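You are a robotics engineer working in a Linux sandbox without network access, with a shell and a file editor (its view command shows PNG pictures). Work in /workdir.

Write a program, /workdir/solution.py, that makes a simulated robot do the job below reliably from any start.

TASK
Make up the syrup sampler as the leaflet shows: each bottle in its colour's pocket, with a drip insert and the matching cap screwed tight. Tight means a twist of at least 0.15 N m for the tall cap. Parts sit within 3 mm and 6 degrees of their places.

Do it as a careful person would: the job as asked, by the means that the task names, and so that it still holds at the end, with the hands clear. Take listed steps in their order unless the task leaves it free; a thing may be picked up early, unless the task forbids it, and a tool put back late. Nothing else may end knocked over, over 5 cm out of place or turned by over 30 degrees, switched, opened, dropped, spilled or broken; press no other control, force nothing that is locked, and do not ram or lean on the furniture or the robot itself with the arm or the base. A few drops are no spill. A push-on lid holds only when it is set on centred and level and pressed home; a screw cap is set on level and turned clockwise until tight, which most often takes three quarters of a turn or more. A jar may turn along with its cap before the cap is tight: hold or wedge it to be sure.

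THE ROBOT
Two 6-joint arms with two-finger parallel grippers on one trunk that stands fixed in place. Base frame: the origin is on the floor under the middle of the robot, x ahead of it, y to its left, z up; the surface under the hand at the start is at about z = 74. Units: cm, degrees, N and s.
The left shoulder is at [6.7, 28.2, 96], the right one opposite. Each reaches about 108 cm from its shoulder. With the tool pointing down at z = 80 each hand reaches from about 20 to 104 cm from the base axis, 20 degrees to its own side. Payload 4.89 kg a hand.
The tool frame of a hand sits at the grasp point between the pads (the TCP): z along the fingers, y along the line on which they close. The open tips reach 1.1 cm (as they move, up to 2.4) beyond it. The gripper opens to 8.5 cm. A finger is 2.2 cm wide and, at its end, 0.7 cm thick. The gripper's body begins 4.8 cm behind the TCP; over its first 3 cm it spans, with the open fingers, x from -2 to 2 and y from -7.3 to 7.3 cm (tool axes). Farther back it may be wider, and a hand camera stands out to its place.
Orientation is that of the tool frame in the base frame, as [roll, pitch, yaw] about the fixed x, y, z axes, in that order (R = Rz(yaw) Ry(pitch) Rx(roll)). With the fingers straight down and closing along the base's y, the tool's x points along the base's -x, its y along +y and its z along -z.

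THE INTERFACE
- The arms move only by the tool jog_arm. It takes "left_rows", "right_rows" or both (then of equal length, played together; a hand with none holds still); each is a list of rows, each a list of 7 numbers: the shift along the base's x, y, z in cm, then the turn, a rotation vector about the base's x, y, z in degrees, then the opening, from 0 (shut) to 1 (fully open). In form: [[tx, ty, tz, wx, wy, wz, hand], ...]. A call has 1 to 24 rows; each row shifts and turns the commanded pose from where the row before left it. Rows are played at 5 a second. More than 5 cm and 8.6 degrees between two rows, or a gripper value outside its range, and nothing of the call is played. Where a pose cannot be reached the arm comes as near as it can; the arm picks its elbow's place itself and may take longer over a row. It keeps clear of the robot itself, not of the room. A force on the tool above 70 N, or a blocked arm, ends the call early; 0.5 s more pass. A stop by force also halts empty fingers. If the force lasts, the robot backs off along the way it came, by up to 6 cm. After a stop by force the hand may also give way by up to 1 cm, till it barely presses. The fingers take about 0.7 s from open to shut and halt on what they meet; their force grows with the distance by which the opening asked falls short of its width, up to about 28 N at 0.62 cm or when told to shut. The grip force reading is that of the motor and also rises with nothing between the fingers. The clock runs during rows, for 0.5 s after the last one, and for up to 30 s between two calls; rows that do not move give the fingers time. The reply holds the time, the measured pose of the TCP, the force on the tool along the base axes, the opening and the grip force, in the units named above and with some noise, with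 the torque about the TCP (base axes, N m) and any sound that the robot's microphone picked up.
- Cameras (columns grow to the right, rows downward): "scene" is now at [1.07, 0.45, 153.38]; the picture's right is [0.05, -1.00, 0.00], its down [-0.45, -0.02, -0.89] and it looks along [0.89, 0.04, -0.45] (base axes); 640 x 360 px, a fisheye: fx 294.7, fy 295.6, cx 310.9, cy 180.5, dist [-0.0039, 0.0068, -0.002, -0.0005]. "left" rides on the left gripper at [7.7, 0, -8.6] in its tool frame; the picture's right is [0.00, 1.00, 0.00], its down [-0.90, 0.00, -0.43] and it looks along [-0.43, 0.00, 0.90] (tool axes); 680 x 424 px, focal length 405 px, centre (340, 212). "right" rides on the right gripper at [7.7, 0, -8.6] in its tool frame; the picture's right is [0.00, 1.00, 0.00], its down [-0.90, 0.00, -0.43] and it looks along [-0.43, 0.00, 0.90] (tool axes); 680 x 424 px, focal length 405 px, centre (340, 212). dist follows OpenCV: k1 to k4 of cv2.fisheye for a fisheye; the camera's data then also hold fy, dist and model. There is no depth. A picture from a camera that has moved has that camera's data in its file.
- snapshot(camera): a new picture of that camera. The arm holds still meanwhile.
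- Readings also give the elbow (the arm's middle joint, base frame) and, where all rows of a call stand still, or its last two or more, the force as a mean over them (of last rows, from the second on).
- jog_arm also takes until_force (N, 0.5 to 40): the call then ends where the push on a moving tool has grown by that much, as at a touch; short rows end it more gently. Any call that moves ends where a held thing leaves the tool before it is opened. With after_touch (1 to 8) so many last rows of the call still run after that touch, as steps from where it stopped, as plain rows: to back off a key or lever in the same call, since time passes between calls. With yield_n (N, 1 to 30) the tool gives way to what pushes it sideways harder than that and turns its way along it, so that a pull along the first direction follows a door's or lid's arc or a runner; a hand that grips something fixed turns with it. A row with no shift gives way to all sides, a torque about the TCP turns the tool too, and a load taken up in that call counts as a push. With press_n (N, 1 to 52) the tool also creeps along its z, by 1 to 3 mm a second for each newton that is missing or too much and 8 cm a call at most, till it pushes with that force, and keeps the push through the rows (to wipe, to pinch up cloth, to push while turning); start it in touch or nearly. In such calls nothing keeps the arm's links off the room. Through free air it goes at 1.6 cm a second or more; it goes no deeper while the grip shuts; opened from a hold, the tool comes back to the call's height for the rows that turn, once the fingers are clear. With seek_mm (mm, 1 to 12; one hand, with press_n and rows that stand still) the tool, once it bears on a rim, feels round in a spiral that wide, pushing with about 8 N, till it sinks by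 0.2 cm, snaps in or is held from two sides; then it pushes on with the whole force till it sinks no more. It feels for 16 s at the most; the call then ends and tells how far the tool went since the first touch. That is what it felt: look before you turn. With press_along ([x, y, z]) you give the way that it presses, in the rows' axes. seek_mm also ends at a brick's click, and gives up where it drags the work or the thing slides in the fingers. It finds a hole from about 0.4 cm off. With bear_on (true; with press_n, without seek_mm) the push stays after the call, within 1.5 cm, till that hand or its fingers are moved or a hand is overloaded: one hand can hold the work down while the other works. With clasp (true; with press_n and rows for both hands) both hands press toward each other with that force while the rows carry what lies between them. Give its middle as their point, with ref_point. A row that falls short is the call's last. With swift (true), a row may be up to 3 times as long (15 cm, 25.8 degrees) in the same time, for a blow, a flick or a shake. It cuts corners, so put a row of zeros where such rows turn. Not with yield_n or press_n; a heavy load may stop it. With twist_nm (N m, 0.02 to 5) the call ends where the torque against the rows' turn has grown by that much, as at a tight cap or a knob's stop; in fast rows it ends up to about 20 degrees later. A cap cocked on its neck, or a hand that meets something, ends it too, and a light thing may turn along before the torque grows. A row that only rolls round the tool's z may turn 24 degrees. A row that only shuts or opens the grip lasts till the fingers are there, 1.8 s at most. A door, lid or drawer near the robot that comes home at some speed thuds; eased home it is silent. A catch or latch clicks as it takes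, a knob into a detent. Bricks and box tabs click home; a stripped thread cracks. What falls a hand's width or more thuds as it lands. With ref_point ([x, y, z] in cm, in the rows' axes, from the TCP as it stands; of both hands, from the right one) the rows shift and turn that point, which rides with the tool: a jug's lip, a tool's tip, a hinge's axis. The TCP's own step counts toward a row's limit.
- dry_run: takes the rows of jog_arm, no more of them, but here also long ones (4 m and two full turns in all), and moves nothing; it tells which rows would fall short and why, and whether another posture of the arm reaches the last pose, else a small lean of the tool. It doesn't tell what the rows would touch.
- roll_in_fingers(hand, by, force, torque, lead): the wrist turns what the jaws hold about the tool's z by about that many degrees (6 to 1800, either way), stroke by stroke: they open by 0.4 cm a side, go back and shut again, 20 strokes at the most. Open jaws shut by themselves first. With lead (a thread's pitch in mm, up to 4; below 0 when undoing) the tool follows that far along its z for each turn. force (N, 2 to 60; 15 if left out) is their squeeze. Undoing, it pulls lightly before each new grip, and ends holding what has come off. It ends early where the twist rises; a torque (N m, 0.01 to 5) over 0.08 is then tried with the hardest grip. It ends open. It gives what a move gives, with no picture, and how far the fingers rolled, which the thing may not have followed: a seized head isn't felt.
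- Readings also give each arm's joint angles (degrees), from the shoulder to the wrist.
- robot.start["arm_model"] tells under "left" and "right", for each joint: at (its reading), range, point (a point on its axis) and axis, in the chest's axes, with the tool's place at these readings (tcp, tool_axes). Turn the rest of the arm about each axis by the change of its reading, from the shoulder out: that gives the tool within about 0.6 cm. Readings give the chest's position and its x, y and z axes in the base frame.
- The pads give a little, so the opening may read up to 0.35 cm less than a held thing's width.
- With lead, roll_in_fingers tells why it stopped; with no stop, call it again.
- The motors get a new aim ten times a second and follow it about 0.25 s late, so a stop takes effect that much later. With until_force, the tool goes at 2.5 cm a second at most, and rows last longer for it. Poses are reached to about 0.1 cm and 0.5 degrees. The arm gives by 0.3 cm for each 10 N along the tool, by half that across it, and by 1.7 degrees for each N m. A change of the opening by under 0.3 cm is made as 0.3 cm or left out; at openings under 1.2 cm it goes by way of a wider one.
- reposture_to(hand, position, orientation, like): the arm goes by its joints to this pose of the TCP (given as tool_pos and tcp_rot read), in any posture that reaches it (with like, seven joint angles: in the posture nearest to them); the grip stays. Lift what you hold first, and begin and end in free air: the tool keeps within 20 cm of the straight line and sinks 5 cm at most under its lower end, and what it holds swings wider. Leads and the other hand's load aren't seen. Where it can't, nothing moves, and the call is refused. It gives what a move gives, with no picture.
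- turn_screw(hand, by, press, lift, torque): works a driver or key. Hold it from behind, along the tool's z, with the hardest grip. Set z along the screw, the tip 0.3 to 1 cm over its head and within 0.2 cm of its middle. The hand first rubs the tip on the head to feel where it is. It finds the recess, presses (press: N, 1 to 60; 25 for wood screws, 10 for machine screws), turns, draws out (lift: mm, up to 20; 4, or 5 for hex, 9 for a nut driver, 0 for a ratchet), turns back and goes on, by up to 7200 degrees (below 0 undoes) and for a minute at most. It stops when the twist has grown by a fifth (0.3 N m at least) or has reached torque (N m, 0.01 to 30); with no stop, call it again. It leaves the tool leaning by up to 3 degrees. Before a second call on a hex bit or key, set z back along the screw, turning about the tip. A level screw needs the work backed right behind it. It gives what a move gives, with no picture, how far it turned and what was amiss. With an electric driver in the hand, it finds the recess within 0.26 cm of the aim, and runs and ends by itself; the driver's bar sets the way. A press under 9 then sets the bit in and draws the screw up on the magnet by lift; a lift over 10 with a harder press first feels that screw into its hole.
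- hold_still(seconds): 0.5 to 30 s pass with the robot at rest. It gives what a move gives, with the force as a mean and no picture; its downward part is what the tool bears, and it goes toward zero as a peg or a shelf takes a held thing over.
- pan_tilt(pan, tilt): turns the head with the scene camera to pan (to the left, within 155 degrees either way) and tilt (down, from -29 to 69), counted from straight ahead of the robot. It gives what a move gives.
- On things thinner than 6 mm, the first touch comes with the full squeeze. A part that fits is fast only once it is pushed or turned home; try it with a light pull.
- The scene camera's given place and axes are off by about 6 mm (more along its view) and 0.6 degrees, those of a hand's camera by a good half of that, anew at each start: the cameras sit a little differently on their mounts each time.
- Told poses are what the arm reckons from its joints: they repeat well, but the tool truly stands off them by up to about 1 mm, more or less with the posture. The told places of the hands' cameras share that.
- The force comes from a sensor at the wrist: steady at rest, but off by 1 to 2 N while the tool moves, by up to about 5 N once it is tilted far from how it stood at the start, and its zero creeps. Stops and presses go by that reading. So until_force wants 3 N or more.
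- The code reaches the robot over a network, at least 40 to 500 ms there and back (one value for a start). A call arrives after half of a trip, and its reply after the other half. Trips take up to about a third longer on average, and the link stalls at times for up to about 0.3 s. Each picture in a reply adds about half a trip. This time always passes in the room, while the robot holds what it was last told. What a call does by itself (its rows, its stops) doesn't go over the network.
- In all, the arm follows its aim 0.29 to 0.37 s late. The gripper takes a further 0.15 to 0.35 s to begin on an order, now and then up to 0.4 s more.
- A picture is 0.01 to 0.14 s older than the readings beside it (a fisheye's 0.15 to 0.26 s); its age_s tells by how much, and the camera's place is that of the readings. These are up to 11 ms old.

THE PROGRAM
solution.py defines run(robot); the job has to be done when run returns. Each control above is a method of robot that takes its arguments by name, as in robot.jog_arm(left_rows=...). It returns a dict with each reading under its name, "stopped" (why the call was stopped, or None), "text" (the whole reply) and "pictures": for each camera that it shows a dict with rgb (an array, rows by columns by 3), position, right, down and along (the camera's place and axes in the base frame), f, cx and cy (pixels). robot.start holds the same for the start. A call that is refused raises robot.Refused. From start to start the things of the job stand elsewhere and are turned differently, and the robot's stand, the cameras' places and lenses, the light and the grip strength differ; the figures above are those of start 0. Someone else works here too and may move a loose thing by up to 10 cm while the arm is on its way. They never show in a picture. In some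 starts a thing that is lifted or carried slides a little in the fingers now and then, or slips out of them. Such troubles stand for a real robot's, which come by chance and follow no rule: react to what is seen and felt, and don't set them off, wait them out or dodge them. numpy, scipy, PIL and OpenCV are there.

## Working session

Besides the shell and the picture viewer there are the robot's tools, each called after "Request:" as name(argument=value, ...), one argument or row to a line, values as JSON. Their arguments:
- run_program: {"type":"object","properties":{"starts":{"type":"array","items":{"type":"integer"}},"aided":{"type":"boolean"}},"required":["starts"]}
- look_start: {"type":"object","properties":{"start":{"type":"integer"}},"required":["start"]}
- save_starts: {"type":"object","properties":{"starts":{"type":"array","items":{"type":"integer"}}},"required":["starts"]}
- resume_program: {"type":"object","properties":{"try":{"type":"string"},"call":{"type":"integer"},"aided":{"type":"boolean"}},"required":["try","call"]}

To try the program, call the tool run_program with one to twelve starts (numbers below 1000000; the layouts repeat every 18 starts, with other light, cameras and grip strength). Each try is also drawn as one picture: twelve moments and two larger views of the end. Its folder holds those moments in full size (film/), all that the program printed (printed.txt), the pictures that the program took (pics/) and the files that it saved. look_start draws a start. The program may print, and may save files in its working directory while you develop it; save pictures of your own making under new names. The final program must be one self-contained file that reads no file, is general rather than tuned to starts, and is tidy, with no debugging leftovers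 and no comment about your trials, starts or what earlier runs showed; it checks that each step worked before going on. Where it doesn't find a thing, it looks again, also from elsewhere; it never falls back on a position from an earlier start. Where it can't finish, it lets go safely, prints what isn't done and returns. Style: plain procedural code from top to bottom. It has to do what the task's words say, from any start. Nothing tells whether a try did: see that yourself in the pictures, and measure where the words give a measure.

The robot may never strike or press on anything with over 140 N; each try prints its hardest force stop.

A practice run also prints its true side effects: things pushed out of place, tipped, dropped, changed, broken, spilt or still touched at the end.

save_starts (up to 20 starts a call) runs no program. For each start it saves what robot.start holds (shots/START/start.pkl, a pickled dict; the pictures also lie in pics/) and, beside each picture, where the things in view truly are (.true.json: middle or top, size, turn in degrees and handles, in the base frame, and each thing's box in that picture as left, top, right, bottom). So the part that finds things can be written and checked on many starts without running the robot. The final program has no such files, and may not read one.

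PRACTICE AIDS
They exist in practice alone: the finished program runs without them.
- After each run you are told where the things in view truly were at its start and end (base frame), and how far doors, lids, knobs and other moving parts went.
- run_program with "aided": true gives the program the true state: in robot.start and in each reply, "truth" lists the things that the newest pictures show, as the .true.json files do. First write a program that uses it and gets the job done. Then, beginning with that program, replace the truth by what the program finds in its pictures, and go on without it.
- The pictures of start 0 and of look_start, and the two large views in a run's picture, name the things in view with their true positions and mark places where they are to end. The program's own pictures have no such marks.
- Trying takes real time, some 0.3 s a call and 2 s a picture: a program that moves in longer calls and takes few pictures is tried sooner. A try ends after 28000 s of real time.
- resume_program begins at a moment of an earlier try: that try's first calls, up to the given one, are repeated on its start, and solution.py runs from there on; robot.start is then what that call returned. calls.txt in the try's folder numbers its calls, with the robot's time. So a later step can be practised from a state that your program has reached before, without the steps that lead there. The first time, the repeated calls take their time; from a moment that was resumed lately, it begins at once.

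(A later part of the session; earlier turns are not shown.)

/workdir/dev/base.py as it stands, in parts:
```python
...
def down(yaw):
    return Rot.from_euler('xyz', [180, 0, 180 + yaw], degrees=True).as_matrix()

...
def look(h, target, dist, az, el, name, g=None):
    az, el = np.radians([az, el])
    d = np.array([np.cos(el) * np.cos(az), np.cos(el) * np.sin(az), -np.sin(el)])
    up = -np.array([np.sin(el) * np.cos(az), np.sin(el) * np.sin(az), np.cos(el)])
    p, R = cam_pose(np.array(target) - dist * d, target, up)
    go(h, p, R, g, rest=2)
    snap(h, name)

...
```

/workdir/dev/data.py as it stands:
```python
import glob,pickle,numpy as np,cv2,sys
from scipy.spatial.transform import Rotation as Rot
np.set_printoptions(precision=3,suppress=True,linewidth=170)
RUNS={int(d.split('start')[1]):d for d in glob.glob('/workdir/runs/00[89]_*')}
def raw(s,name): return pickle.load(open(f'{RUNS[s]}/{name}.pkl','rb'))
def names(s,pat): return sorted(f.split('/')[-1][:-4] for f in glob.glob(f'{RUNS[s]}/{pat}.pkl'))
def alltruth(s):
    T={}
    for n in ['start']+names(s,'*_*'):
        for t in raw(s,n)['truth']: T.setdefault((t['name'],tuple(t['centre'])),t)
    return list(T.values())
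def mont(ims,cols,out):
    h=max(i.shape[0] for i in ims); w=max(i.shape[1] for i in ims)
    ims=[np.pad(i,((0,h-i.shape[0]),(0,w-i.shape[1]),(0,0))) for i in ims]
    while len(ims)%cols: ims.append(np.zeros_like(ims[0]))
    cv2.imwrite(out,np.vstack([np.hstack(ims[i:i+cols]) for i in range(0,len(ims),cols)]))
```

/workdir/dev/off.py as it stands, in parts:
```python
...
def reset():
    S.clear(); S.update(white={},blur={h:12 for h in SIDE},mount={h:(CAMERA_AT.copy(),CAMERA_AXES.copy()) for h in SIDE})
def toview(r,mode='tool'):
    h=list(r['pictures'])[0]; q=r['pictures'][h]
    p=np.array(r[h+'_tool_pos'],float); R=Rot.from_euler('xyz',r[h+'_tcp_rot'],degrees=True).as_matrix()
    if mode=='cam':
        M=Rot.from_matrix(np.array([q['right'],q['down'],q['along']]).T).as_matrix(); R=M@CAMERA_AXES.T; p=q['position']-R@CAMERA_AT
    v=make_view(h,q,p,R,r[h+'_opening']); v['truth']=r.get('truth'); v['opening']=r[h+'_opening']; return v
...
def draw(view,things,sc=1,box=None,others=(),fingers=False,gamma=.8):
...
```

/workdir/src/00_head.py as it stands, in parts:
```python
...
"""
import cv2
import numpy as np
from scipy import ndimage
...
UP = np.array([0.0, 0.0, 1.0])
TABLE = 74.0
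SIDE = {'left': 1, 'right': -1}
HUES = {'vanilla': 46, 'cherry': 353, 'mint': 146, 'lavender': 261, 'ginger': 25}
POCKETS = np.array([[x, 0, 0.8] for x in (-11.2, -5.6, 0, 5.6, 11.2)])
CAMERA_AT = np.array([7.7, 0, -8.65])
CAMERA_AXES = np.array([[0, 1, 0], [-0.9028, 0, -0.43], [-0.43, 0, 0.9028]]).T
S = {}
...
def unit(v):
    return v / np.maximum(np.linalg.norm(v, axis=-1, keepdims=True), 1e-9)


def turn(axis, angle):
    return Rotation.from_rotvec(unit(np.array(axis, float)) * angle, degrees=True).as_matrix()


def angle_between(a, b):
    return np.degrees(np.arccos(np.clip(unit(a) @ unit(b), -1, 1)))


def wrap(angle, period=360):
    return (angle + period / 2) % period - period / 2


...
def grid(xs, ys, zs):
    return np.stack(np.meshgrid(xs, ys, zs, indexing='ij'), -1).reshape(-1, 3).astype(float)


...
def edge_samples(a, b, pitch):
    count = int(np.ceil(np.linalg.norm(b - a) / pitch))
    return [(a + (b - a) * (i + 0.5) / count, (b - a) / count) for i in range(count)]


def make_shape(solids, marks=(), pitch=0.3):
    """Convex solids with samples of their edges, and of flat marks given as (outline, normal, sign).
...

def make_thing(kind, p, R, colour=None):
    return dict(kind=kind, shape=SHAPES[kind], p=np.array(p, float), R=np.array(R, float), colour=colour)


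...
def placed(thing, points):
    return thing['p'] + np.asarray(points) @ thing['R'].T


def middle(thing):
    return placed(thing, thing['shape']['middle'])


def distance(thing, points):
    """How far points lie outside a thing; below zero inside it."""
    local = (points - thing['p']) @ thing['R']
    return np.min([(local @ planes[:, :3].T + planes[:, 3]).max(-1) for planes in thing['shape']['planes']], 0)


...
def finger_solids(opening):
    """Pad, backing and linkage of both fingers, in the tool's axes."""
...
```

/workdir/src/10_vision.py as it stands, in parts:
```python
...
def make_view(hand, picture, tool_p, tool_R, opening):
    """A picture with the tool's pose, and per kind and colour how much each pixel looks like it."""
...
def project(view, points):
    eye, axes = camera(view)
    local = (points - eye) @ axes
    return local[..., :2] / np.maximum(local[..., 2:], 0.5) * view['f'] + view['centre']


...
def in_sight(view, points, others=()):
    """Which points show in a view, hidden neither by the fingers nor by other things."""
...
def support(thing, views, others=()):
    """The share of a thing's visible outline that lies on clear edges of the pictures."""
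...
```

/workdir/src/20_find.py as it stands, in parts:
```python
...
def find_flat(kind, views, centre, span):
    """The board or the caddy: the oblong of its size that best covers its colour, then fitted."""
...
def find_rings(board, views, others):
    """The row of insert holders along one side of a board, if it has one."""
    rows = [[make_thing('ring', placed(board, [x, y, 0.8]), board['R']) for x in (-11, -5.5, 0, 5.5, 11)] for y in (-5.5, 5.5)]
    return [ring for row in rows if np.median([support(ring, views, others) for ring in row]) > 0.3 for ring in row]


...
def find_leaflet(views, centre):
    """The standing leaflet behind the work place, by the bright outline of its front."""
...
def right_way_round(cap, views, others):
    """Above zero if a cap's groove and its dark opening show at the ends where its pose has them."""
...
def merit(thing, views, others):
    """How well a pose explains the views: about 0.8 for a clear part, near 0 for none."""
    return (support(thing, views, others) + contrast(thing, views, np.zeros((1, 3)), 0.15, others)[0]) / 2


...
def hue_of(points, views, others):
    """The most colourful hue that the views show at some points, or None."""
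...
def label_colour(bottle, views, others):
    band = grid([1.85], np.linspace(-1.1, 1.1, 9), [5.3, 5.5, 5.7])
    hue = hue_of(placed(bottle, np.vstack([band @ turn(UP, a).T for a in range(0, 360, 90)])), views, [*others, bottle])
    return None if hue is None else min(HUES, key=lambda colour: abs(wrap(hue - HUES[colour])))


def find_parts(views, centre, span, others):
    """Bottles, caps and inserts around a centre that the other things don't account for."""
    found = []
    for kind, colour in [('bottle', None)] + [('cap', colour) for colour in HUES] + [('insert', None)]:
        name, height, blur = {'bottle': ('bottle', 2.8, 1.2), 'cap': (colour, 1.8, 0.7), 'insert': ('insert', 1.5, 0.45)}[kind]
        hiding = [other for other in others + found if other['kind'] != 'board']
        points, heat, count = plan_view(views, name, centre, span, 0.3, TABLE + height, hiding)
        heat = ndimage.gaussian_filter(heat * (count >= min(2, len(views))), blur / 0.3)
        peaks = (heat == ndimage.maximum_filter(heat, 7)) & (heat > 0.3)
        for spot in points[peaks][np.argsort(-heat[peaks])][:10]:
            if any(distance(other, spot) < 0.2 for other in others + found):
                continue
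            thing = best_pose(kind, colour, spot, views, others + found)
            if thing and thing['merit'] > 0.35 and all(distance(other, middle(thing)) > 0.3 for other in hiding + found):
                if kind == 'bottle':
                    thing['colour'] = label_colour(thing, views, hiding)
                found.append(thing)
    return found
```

```bash
cd /workdir && python3 - <<'EOF'
p='src/00_head.py'; s=open(p).read()
s=s.replace("import cv2\n","from functools import lru_cache\n\nimport cv2\n")
s=s.replace("""S = {}

""","""S = {}


class Setback(Exception):
    \"\"\"A step didn't work out; the job goes on from a fresh look.\"\"\"

""")
open(p,'w').write(s)
EOF
cat > src/30_move.py <<'EOF'
# ---------------------------------------------------------------- arms

def arm_base(hand):
    return np.array([6, 42.0 * SIDE[hand], 96])


def arm_pose(hand, p, z):
    """For a TCP and tool direction: the wrist's last link, the arm's side direction, and how far it stretches."""
    wrist = p - 24.2 * z - arm_base(hand)
    heading = np.arctan2(wrist[1], wrist[0]) + np.arcsin(13.4 * SIDE[hand] / max(np.hypot(*wrist[:2]), 14))
    across = np.array([-np.sin(heading), np.cos(heading), 0])
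    link = unit(np.cross(z, across))
    return link, across, np.linalg.norm(np.cross(wrist - 10 * link, across))


def stretch(hand, p, z=-UP):
    return arm_pose(hand, p, z)[2]


def roll_of(hand, p, R):
    """The turn of the last joint, clockwise as seen along the tool."""
    link = arm_pose(hand, p, R[:, 2])[0]
    return np.degrees(np.arctan2(np.cross(R[:, 0], link) @ R[:, 2], -link @ R[:, 0]))


def tool_axes(hand, p, z, roll):
    x = turn(z, roll) @ -arm_pose(hand, p, z)[0]
    return np.array([x, np.cross(z, x), z]).T


def reachable(hand, p, R):
    return 30 < stretch(hand, p, R[:, 2]) < 80.6 and abs(roll_of(hand, p, R)) < 171


@lru_cache(maxsize=None)
def hand_points(opening):
    """Points all over the hand in the tool's axes, each with the room it needs around it."""
    points = []
    for solid, pitch, room in zip(finger_solids(opening), (0.4, 0.4, 0.7, 0.7, 1.2, 1.2), (0, 0, 0, 0, 0.2, 0.2)):
        edges = {tuple(sorted(face[[k - 1, k]])) for face in ConvexHull(solid).simplices for k in range(3)}
        points += [[*at, room] for edge in edges for at, _ in edge_samples(*solid[list(edge)], pitch)]
        points += [[*corner, room] for corner in solid]
    points += [[*at, 0.3] for at in grid([-2, 0, 2], np.arange(-3, 3.1), [-4.9])]
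    points += [[0, 0, z, 4.4] for z in (-10.5, -13, -16, -19)]
    points += [[8.3, -0.7, -10, 2.2], [8.3, 0.7, -10, 2.2], [5.5, 0, -11, 2.2]]
    return np.array(points)


def scene(*without):
    """Everything that is known to be on the table."""
    things = S['fixed'] + [S['caddy']] + list(S['seated'].values()) + S['loose']
    return [thing for thing in things if thing and all(thing is not other for other in without)]


def gap(points, room, others):
    """The least free space, up to 3 cm, between points and the table or other things."""
    least = min(3.0, (points[:, 2] - room).min() - TABLE)
    for other in others:
        extra = 0.7 * (other['kind'] == 'leaflet')
        near = np.linalg.norm(points - middle(other), axis=1) - room < other['shape']['radius'] + least + extra
        if near.any():
            least = min(least, (distance(other, points[near]) - room[near]).min() - extra)
    return least


def clearance(hand, p, R, opening, others, held=None):
    """Free space around the hand and wrist at a pose, and around what the hand holds."""
    link, across, _ = arm_pose(hand, p, R[:, 2])
    wrist = p - 24.2 * R[:, 2]
    joints = [wrist, wrist - 5 * link] + [wrist - 10 * link + SIDE[hand] * along * across for along in (0, 6, 13)]
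    spots = hand_points(round(opening, 1))
    points, room = np.vstack([p + spots[:, :3] @ R.T, joints]), np.r_[spots[:, 3], np.full(5, 8.0)]
    if held:
        load = p + placed(held, held['shape']['at'][::3]) @ R.T
        points, room = np.vstack([points, load]), np.r_[room, np.zeros(len(load))]
    return gap(points, room, others + S['keep_out'])


def reading(hand, name):
    return np.array(S['reply'][f'{hand}_{name}'], float)


def measured(hand):
    return reading(hand, 'tool_pos'), Rotation.from_euler('xyz', reading(hand, 'tcp_rot'), degrees=True).as_matrix()


def path(hand, start, goal, step):
    """Poses from one to another, a row apart, with the last joint turning evenly inside its range."""
    (p0, R0), (p1, R1) = start, goal
    roll0, roll1 = roll_of(hand, p0, R0), roll_of(hand, p1, R1)
    shift, lean = np.linalg.norm(p1 - p0), angle_between(R0[:, 2], R1[:, 2])
    limit = 23 if shift < 1e-3 and lean < 1e-2 else 8.3
    count = max(1, int(np.ceil(shift / step)), int(angle_between(R0[:, 0], R1[:, 0]) / limit))
    while True:
        poses = []
        for t in np.arange(1, count + 1) / count:
            p = p0 + t * (p1 - p0)
            poses.append((p, tool_axes(hand, p, unit(R0[:, 2] + t * (R1[:, 2] - R0[:, 2])), roll0 + t * (roll1 - roll0))))
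        frames = Rotation.from_matrix([R0] + [R for _, R in poses])
        largest = np.degrees((frames[1:] * frames[:-1].inv()).magnitude().max())
        if largest < limit:
            return poses
        count = max(count + 1, int(count * largest / limit))


def follow(hand, poses, **stops):
    """Play poses as rows. Returns why the robot stopped early, or None."""
    for first in range(0, len(poses), 24):
        rows, (p, R) = [], S['aim'][hand]
        for goal_p, goal_R in poses[first:first + 24]:
            spin = Rotation.from_matrix(goal_R @ R.T).as_rotvec(degrees=True)
            rows.append([*(goal_p - p).tolist(), *spin.tolist(), S['grip'][hand]])
            p, R = goal_p, goal_R
        S['reply'] = S['robot'].jog_arm(**{hand + '_rows': rows}, **stops)
        true_p, true_R = measured(hand)
        off = Rotation.from_matrix(true_R @ R.T).as_rotvec(degrees=True)
        astray = np.linalg.norm(true_p - p) > 1.0 or np.linalg.norm(off) > 4
        S['aim'][hand] = (true_p, true_R) if S['reply']['stopped'] or astray else (p, R)
        if S['held'][hand] and reading(hand, 'opening') < S['held'][hand]['width'] / 2:
            S['held'][hand] = None
            raise Setback('the part slipped out of the fingers')
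        if S['reply']['stopped'] or astray:
            return S['reply']['stopped'] or 'the arm fell short of its pose'
    return None


def glide(hand, poses):
    """Play poses that lie in free air."""
    stopped = follow(hand, poses)
    if stopped:
        raise Setback(stopped)


def rise(hand, by, step=1.0, **stops):
    """Go straight up or down."""
    p, R = S['aim'][hand]
    return follow(hand, path(hand, (p, R), (p + by * UP, R), step), **stops)


def set_fingers(hand, opening):
    S['grip'][hand] = float(min(opening / 8.45, 1))
    follow(hand, [S['aim'][hand]] * 2)


def lifted(hand, pose, height):
    """A pose raised to a height, and drawn in toward the shoulder as far as the arm needs that."""
    p, R = np.r_[pose[0][:2], height], pose[1]
    while stretch(hand, p, R[:, 2]) > 80.6 and np.hypot(*(p - arm_base(hand))[:2]) > 40:
        p = p - unit((p - arm_base(hand)) * [1, 1, 0])
    return p, tool_axes(hand, p, R[:, 2], roll_of(hand, *pose))


def travel(hand, p, R, opening=None):
    """Go up, across and down to a pose, no higher than needed. Empty fingers may change their opening on the way."""
    start, held, others = S['aim'][hand], S['held'][hand], scene()
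    widths = {float(reading(hand, 'opening')), opening or float(reading(hand, 'opening'))}
    lowest = max(start[0][2], p[2], TABLE + 15 if not held and np.linalg.norm(p - start[0]) > 12 else 0)

    def room(pose):
        if stretch(hand, pose[0], pose[1][:, 2]) > 81:
            return -1
        return min(clearance(hand, *pose, width, others, held) for width in widths)

    for height in np.arange(lowest, TABLE + 46, 1.5):
        up, over = lifted(hand, start, height), lifted(hand, (p, R), height)
        slanted = [pose for low, high in ((start, up), ((p, R), over)) if np.linalg.norm((high[0] - low[0])[:2]) > 0.1
                   for pose in path(hand, low, high, 1.5)]
        if all(room(pose) > 0.9 for pose in [up] + path(hand, up, over, 1.5)) and all(room(pose) > 0 for pose in slanted):
            break
    else:
        raise Setback('there is no free way for the hand')
    legs = [path(hand, a, b, step) + [b] if np.abs(a[0] - b[0]).max() + np.abs(a[1] - b[1]).max() > 1e-3 else []
            for a, b, step in ((start, up, 2), (up, over, 3 if held else 4.5), (over, (p, R), 2))]
    if opening:
        glide(hand, legs.pop(0))
        S['grip'][hand] = float(min(opening / 8.45, 1))
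    glide(hand, sum(legs, []) or [(p, R)])


def park(hand):
    """Take a hand out of the other's way, high up beside the work place."""
    p = np.array([42, 52.0 * SIDE[hand], TABLE + 40])
    if np.linalg.norm(S['aim'][hand][0] - p) > 3:
        travel(hand, p, tool_axes(hand, p, -UP, 0))


def take_turn(hand):
    for other in SIDE:
        if other != hand:
            park(other)


EOF
cat > src/40_look.py <<'EOF'
# ---------------------------------------------------------------- looking

def snap(hand):
    picture = S['robot'].snapshot(camera=hand)['pictures'][hand]
    return make_view(hand, picture, *measured(hand), float(reading(hand, 'opening')))


def look_from(hand, x, y, lean):
    """A wide view from high up, with the tool leaning forward."""
    p, z = np.array([x, y, TABLE + 40]), turn([0, 1, 0], -lean) @ -UP
    travel(hand, p, np.array([np.cross([0, 1, 0], z), [0, 1, 0], z]).T, 8.5)
    return snap(hand)


def look_around(hand, centre, height, rolls=(-110, 0, 110)):
    """Views of a place from several sides, with the open hand about so high above it."""
    if roll_of(hand, *S['aim'][hand]) > np.mean(rolls):
        rolls = rolls[::-1]
    level = np.cross(unit((centre - arm_base(hand)) * [1, 1, 0]), UP)
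    for extra, lean in sorted(grid([0, 3, 6, 10, 15], range(0, 50, 6), [0])[:, :2].tolist(), key=lambda e: 2 * e[0] + e[1]):
        z = turn(level, lean) @ -UP
        p = centre - z * (height + extra)
        poses = [(p + max(0, 0.3 * height - 5) * R[:, 0], R) for R in (tool_axes(hand, p, z, roll) for roll in rolls)]
        if all(reachable(hand, *pose) and clearance(hand, *pose, 8.5, scene()) > 1.2 for pose in poses):
            break
    else:
        raise Setback('there is no room to look at the place')
    views = []
    for pose in poses:
        travel(hand, *pose, 8.5)
        views.append(snap(hand))
    return views


def shift_caddy(caddy):
    """Take a new pose for the caddy, and carry what sits in it along."""
    old = S['caddy']
    for thing in S['seated'].values():
        spin = caddy['R'] @ old['R'].T
        thing.update(p=caddy['p'] + spin @ (thing['p'] - old['p']), R=spin @ thing['R'])
    S['caddy'] = caddy


def track_caddy(views, others=()):
    """Refit the caddy where it is believed to be. False if it isn't there."""
    caddy = dict(S['caddy'])
    hiding = [thing for thing in scene(S['caddy']) if thing['kind'] != 'board'] + list(others)
    fit([caddy], views, [0.5, 0.5, 1e-3, 1e-3, 1e-3, 2], hiding)
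    if support(caddy, views, hiding) < 0.6:
        return False
    shift_caddy(caddy)
    return True


def seek_caddy(hand):
    """Find the caddy anew from high up, from more places if need be."""
    for x, y, lean in ((50, 8, 12), (48, 8 + 15 * SIDE[hand], 5), (60, 8, 15), (48, 8 - 12 * SIDE[hand], 5)):
        view = look_from(hand, x, y, lean)
        caddy = find_flat('caddy', [view], np.array([72, 8, TABLE]), 30)
        if caddy and support(caddy, [view]) > (0.4 if S['seated'] else 0.55):
            shift_caddy(caddy)
            return view
    raise Setback('the caddy is not to be seen')


def calibrate(hand):
    """Find the caddy, and from views all round it how the camera really sits on this hand."""
    for _ in range(4):
        views = [seek_caddy(hand)]
        if not S['leaflet']:
            views.append(look_from(hand, 54, 8, 28))
            S['leaflet'] = find_leaflet(views, np.array([105, 5, TABLE]))
            S['fixed'] += [S['leaflet']] if S['leaflet'] else []
        views += look_around(hand, placed(S['caddy'], 3.4 * UP), 16)
        caddy, mount = dict(S['caddy']), S['mount'][hand]
        fit([caddy], views, [2, 2, 1e-3, 1e-3, 1e-3, 5], reaches=(1.2, 1.2, 1.2, 0.8, 0.5, 0.3, 0.3, 0.15, 0.15, 0.08), calibrate=True)
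        if min(support(caddy, [view]) for view in views[-3:]) > 0.7:
            S['blur'][hand] = 3
            shift_caddy(caddy)
            if S['leaflet']:
                fit([S['leaflet']], views, [1, 1, 1e-3, 1e-3, 1e-3, 2], [caddy], reaches=(1, 0.5, 0.3))
            return views[-3:]
        S['mount'][hand] = mount
    raise Setback('the views of the caddy do not agree')


def read_pockets(views):
    """The colour of each pocket, from the patch beside it."""
    patch = grid(np.linspace(-1.4, 1.4, 8), [-2.7, -2.5], [3.42])
    hues = [hue_of(placed(S['caddy'], patch + [x, 0, 0]), views, []) for x in POCKETS[:, 0]]
    cost = [[90 if hue is None else abs(wrap(hue - HUES[colour])) for colour in HUES] for hue in hues]
    return [list(HUES)[i] for i in linear_sum_assignment(cost)[1]]


def refresh_parts(views, centre, span):
    """Bring the loose parts around a centre up to date with new views."""
    steady = scene(*S['loose'])
    hiding = [thing for thing in steady if thing['kind'] != 'board']
    found, unseen = find_parts(views, centre, span, steady), []
    for old in S['loose']:
        others = hiding + [thing for thing in S['loose'] + found if distance(thing, middle(old)) > 0.3]
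        shown = sum(in_sight(view, placed(old, old['shape']['corners'][::4]), others).mean() for view in views)
        if shown < 0.5 * len(views) or np.abs(middle(old) - centre)[:2].max() > span:
            unseen.append(old)
        else:
            again = dict(old)
            fit([again], views, [0.3, 0.3, 0.1, 3, 3, 5], others)
            again['merit'] = merit(again, views, others) - 0.05
            found += [again] * (again['merit'] > LEAST_MERIT[old['kind']])
    S['loose'] = []
    for thing in sorted(found, key=lambda thing: -thing['merit']) + unseen:
        alike = [other for other in S['loose'] if other['kind'] == thing['kind']]
        if all(distance(other, middle(thing)) > 0.3 for other in S['loose']) and len(alike) < 6 and not (
                thing['kind'] == 'cap' and any(other['colour'] == thing['colour'] for other in alike)):
            S['loose'].append(thing)


def survey_board(hand):
    """Find this hand's board, what stands on it, and the parts around it."""
    for x, y in ((48, 32), (52, 42), (44, 20)):
        view = look_from(hand, x, y * SIDE[hand], 3)
        board = find_flat('board', [view], np.array([72, 32 * SIDE[hand], TABLE]), 24)
        if board:
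            break
    else:
        raise Setback('a board is not to be seen')
    views = [view] + look_around(hand, board['p'], 31)
    board = find_flat('board', views, board['p'], 12) or board
    S['boards'][hand] = [board] + find_rings(board, views[1:], [])
    S['fixed'] = sum(S['boards'].values(), []) + [S['leaflet']] * bool(S['leaflet'])
    if hand == 'left':
        back = placed(board, board['shape']['corners'])[:, 0].max()
        clutter = make_shape([grid([back + 8.5, back + 30], board['p'][1] + [-12, 12], [TABLE, TABLE + 8.5])], pitch=50)
        S['keep_out'] = [dict(kind='clutter', shape=clutter, p=np.zeros(3), R=np.eye(3))]
    refresh_parts(views, board['p'], 30)


def check_caddy(hand):
    """Make sure from above where the caddy is."""
    for _ in range(3):
        views = look_around(hand, placed(S['caddy'], 3.4 * UP), 20, (-90, 90))
        if track_caddy(views):
            return views
        seek_caddy(hand)
    raise Setback('the caddy is not where it seemed to be')


def in_world(held, p, R):
    """A held part where it is with the tool at this pose."""
    return dict(held, p=p + R @ held['p'], R=R @ held['R'])


def check_held(hand, view):
    """Measure how the part sits in the fingers. False if the view doesn't make that out."""
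    held = S['held'][hand]
    if held['kind'] == 'insert':
        view = dict(view, maps=dict(insert=view['maps']['ring']))
    believed, trials = in_world(held, view['p'], view['R']), []
    starts = sorted(grid([0, -0.5, 0.5], [0, 0.5, 1.1, -0.5], [0, -12, 12, -28, 28]).tolist(), key=lambda s: np.abs(s) @ [1, 1, 0.04])
    for dx, dz, tilt in starts:
        spin = turn(view['R'][:, 1], tilt)
        pivot = view['p'] + 1.5 * view['R'][:, 2]
        part = dict(believed, p=pivot + spin @ (believed['p'] - pivot) + view['R'] @ [dx, 0, dz], R=spin @ believed['R'])
        fit([part], [view], [0.3, 0.05, 0.15, 0.5, 4, 0.5], axes=view['R'], reaches=(0.3, 0.3, 0.15, 0.15, 0.08))
        trials.append((support(part, [view]), part))
        if trials[-1][0] > HELD_SUPPORT[held['kind']][1]:
            break
    score, part = max(trials, key=lambda trial: trial[0] + 0.03 * (trial is trials[0]))
    if score < HELD_SUPPORT[held['kind']][0]:
        return False
    if held['kind'] == 'cap' and right_way_round(part, [view], []) < -0.08:
        part.update(p=placed(part, 3.1 * UP), R=part['R'] * [1, -1, -1])
    if held['kind'] == 'bottle':
        held['colour'] = label_colour(part, [view], []) or held['colour']
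    held.update(p=(part['p'] - view['p']) @ view['R'], R=view['R'].T @ part['R'])
    return True


EOF
python3 - <<'EOF'
p='/workdir/src/20_find.py'; s=open(p).read()
s=s.replace("thing['merit'] > 0.35","thing['merit'] > LEAST_MERIT[kind]")
open(p,'w').write(s)
p='/workdir/src/00_head.py'; s=open(p).read()
s=s.replace("""

def make_thing(""","""LEAST_MERIT = {'bottle': 0.42, 'insert': 0.5, 'cap': 0.52}
HELD_SUPPORT = {'bottle': (0.4, 0.6), 'insert': (0.2, 0.35), 'cap': (0.4, 0.6), 'caddy': (0.4, 0.6)}


def make_thing(""",1)
open(p,'w').write(s)
EOF
cat > dev/t10.py <<'EOF'
exec(open('/workdir/dev/off.py').read())
reset(); L=lambda n:toview(pickle.load(open(f'/workdir/runs/006_start0/{n}.pkl','rb')))
for h,f in (('left','cal0L'),('right','cal0R')):
    x=np.load(f'/workdir/tmp/{f}.npy'); S['mount'][h]=(CAMERA_AT+CAMERA_AXES@x[:3],CAMERA_AXES@Rot.from_rotvec(x[3:6]).as_matrix()); S['blur'][h]=3
    st=pickle.load(open('/workdir/shots/0/start.pkl','rb')); toview(dict(st,pictures={h:st['pictures'][h]}))
tiles=[]
for n,k,z in [('lav_hover','bottle',6.4),('cherry_hover','bottle',6.4),('mint_hover','bottle',6.4),('ins2_hover','insert',3.7),('ins2_in','insert',3.7),('ins3_hover','insert',3.7),('cap_hover','cap',2.95),('cap_on','cap',2.95)]:
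    v=L(n); h=v['hand']; S['held']={h:make_thing(k,[0,0,z],np.diag([1,-1,-1]),'lavender')}; t0=time.time()
    ok=check_held(h,v); H=S['held'][h]; w=in_world(H,v['p'],v['R'])
    print(n,ok,H['p'],H['R'][:,2],H['colour'],round(support(w,[v]),2),round(time.time()-t0,2))
    sc=6 if k=='insert' else 3 if k=='cap' else 2
    tiles.append(draw(v,[w],sc,(project(v,middle(w)),np.array([240,240])//sc),gamma=.6))
mont(tiles,4,'/workdir/tmp/a.png')
EOF
python3 dev/t10.py
```

```text
lav_hover True [ 0.109 -0.045  6.484] [-0.011 -0.007 -1.   ] lavender 0.74 0.01
cherry_hover True [ 0.105 -0.068  6.467] [-0.012 -0.003 -1.   ] cherry 0.77 0.01
mint_hover True [ 0.048 -0.063  6.567] [-0.017 -0.004 -1.   ] mint 0.76 0.01
ins2_hover True [-0.326 -0.021  4.212] [ 0.031 -0.    -1.   ] lavender 0.41 0.02
ins2_in True [ 0.139 -0.046  3.72 ] [-0.002 -0.001 -1.   ] lavender 0.61 0.01
ins3_hover True [-0.34  -0.022  4.273] [ 0.03 -0.   -1.  ] lavender 0.35 0.07
cap_hover True [ 0.007 -0.049  3.014] [ 0.015 -0.    -1.   ] lavender 0.89 0.01
cap_on True [ 0.048 -0.054  2.995] [ 0.004  0.001 -1.   ] lavender 0.87 0.01
```

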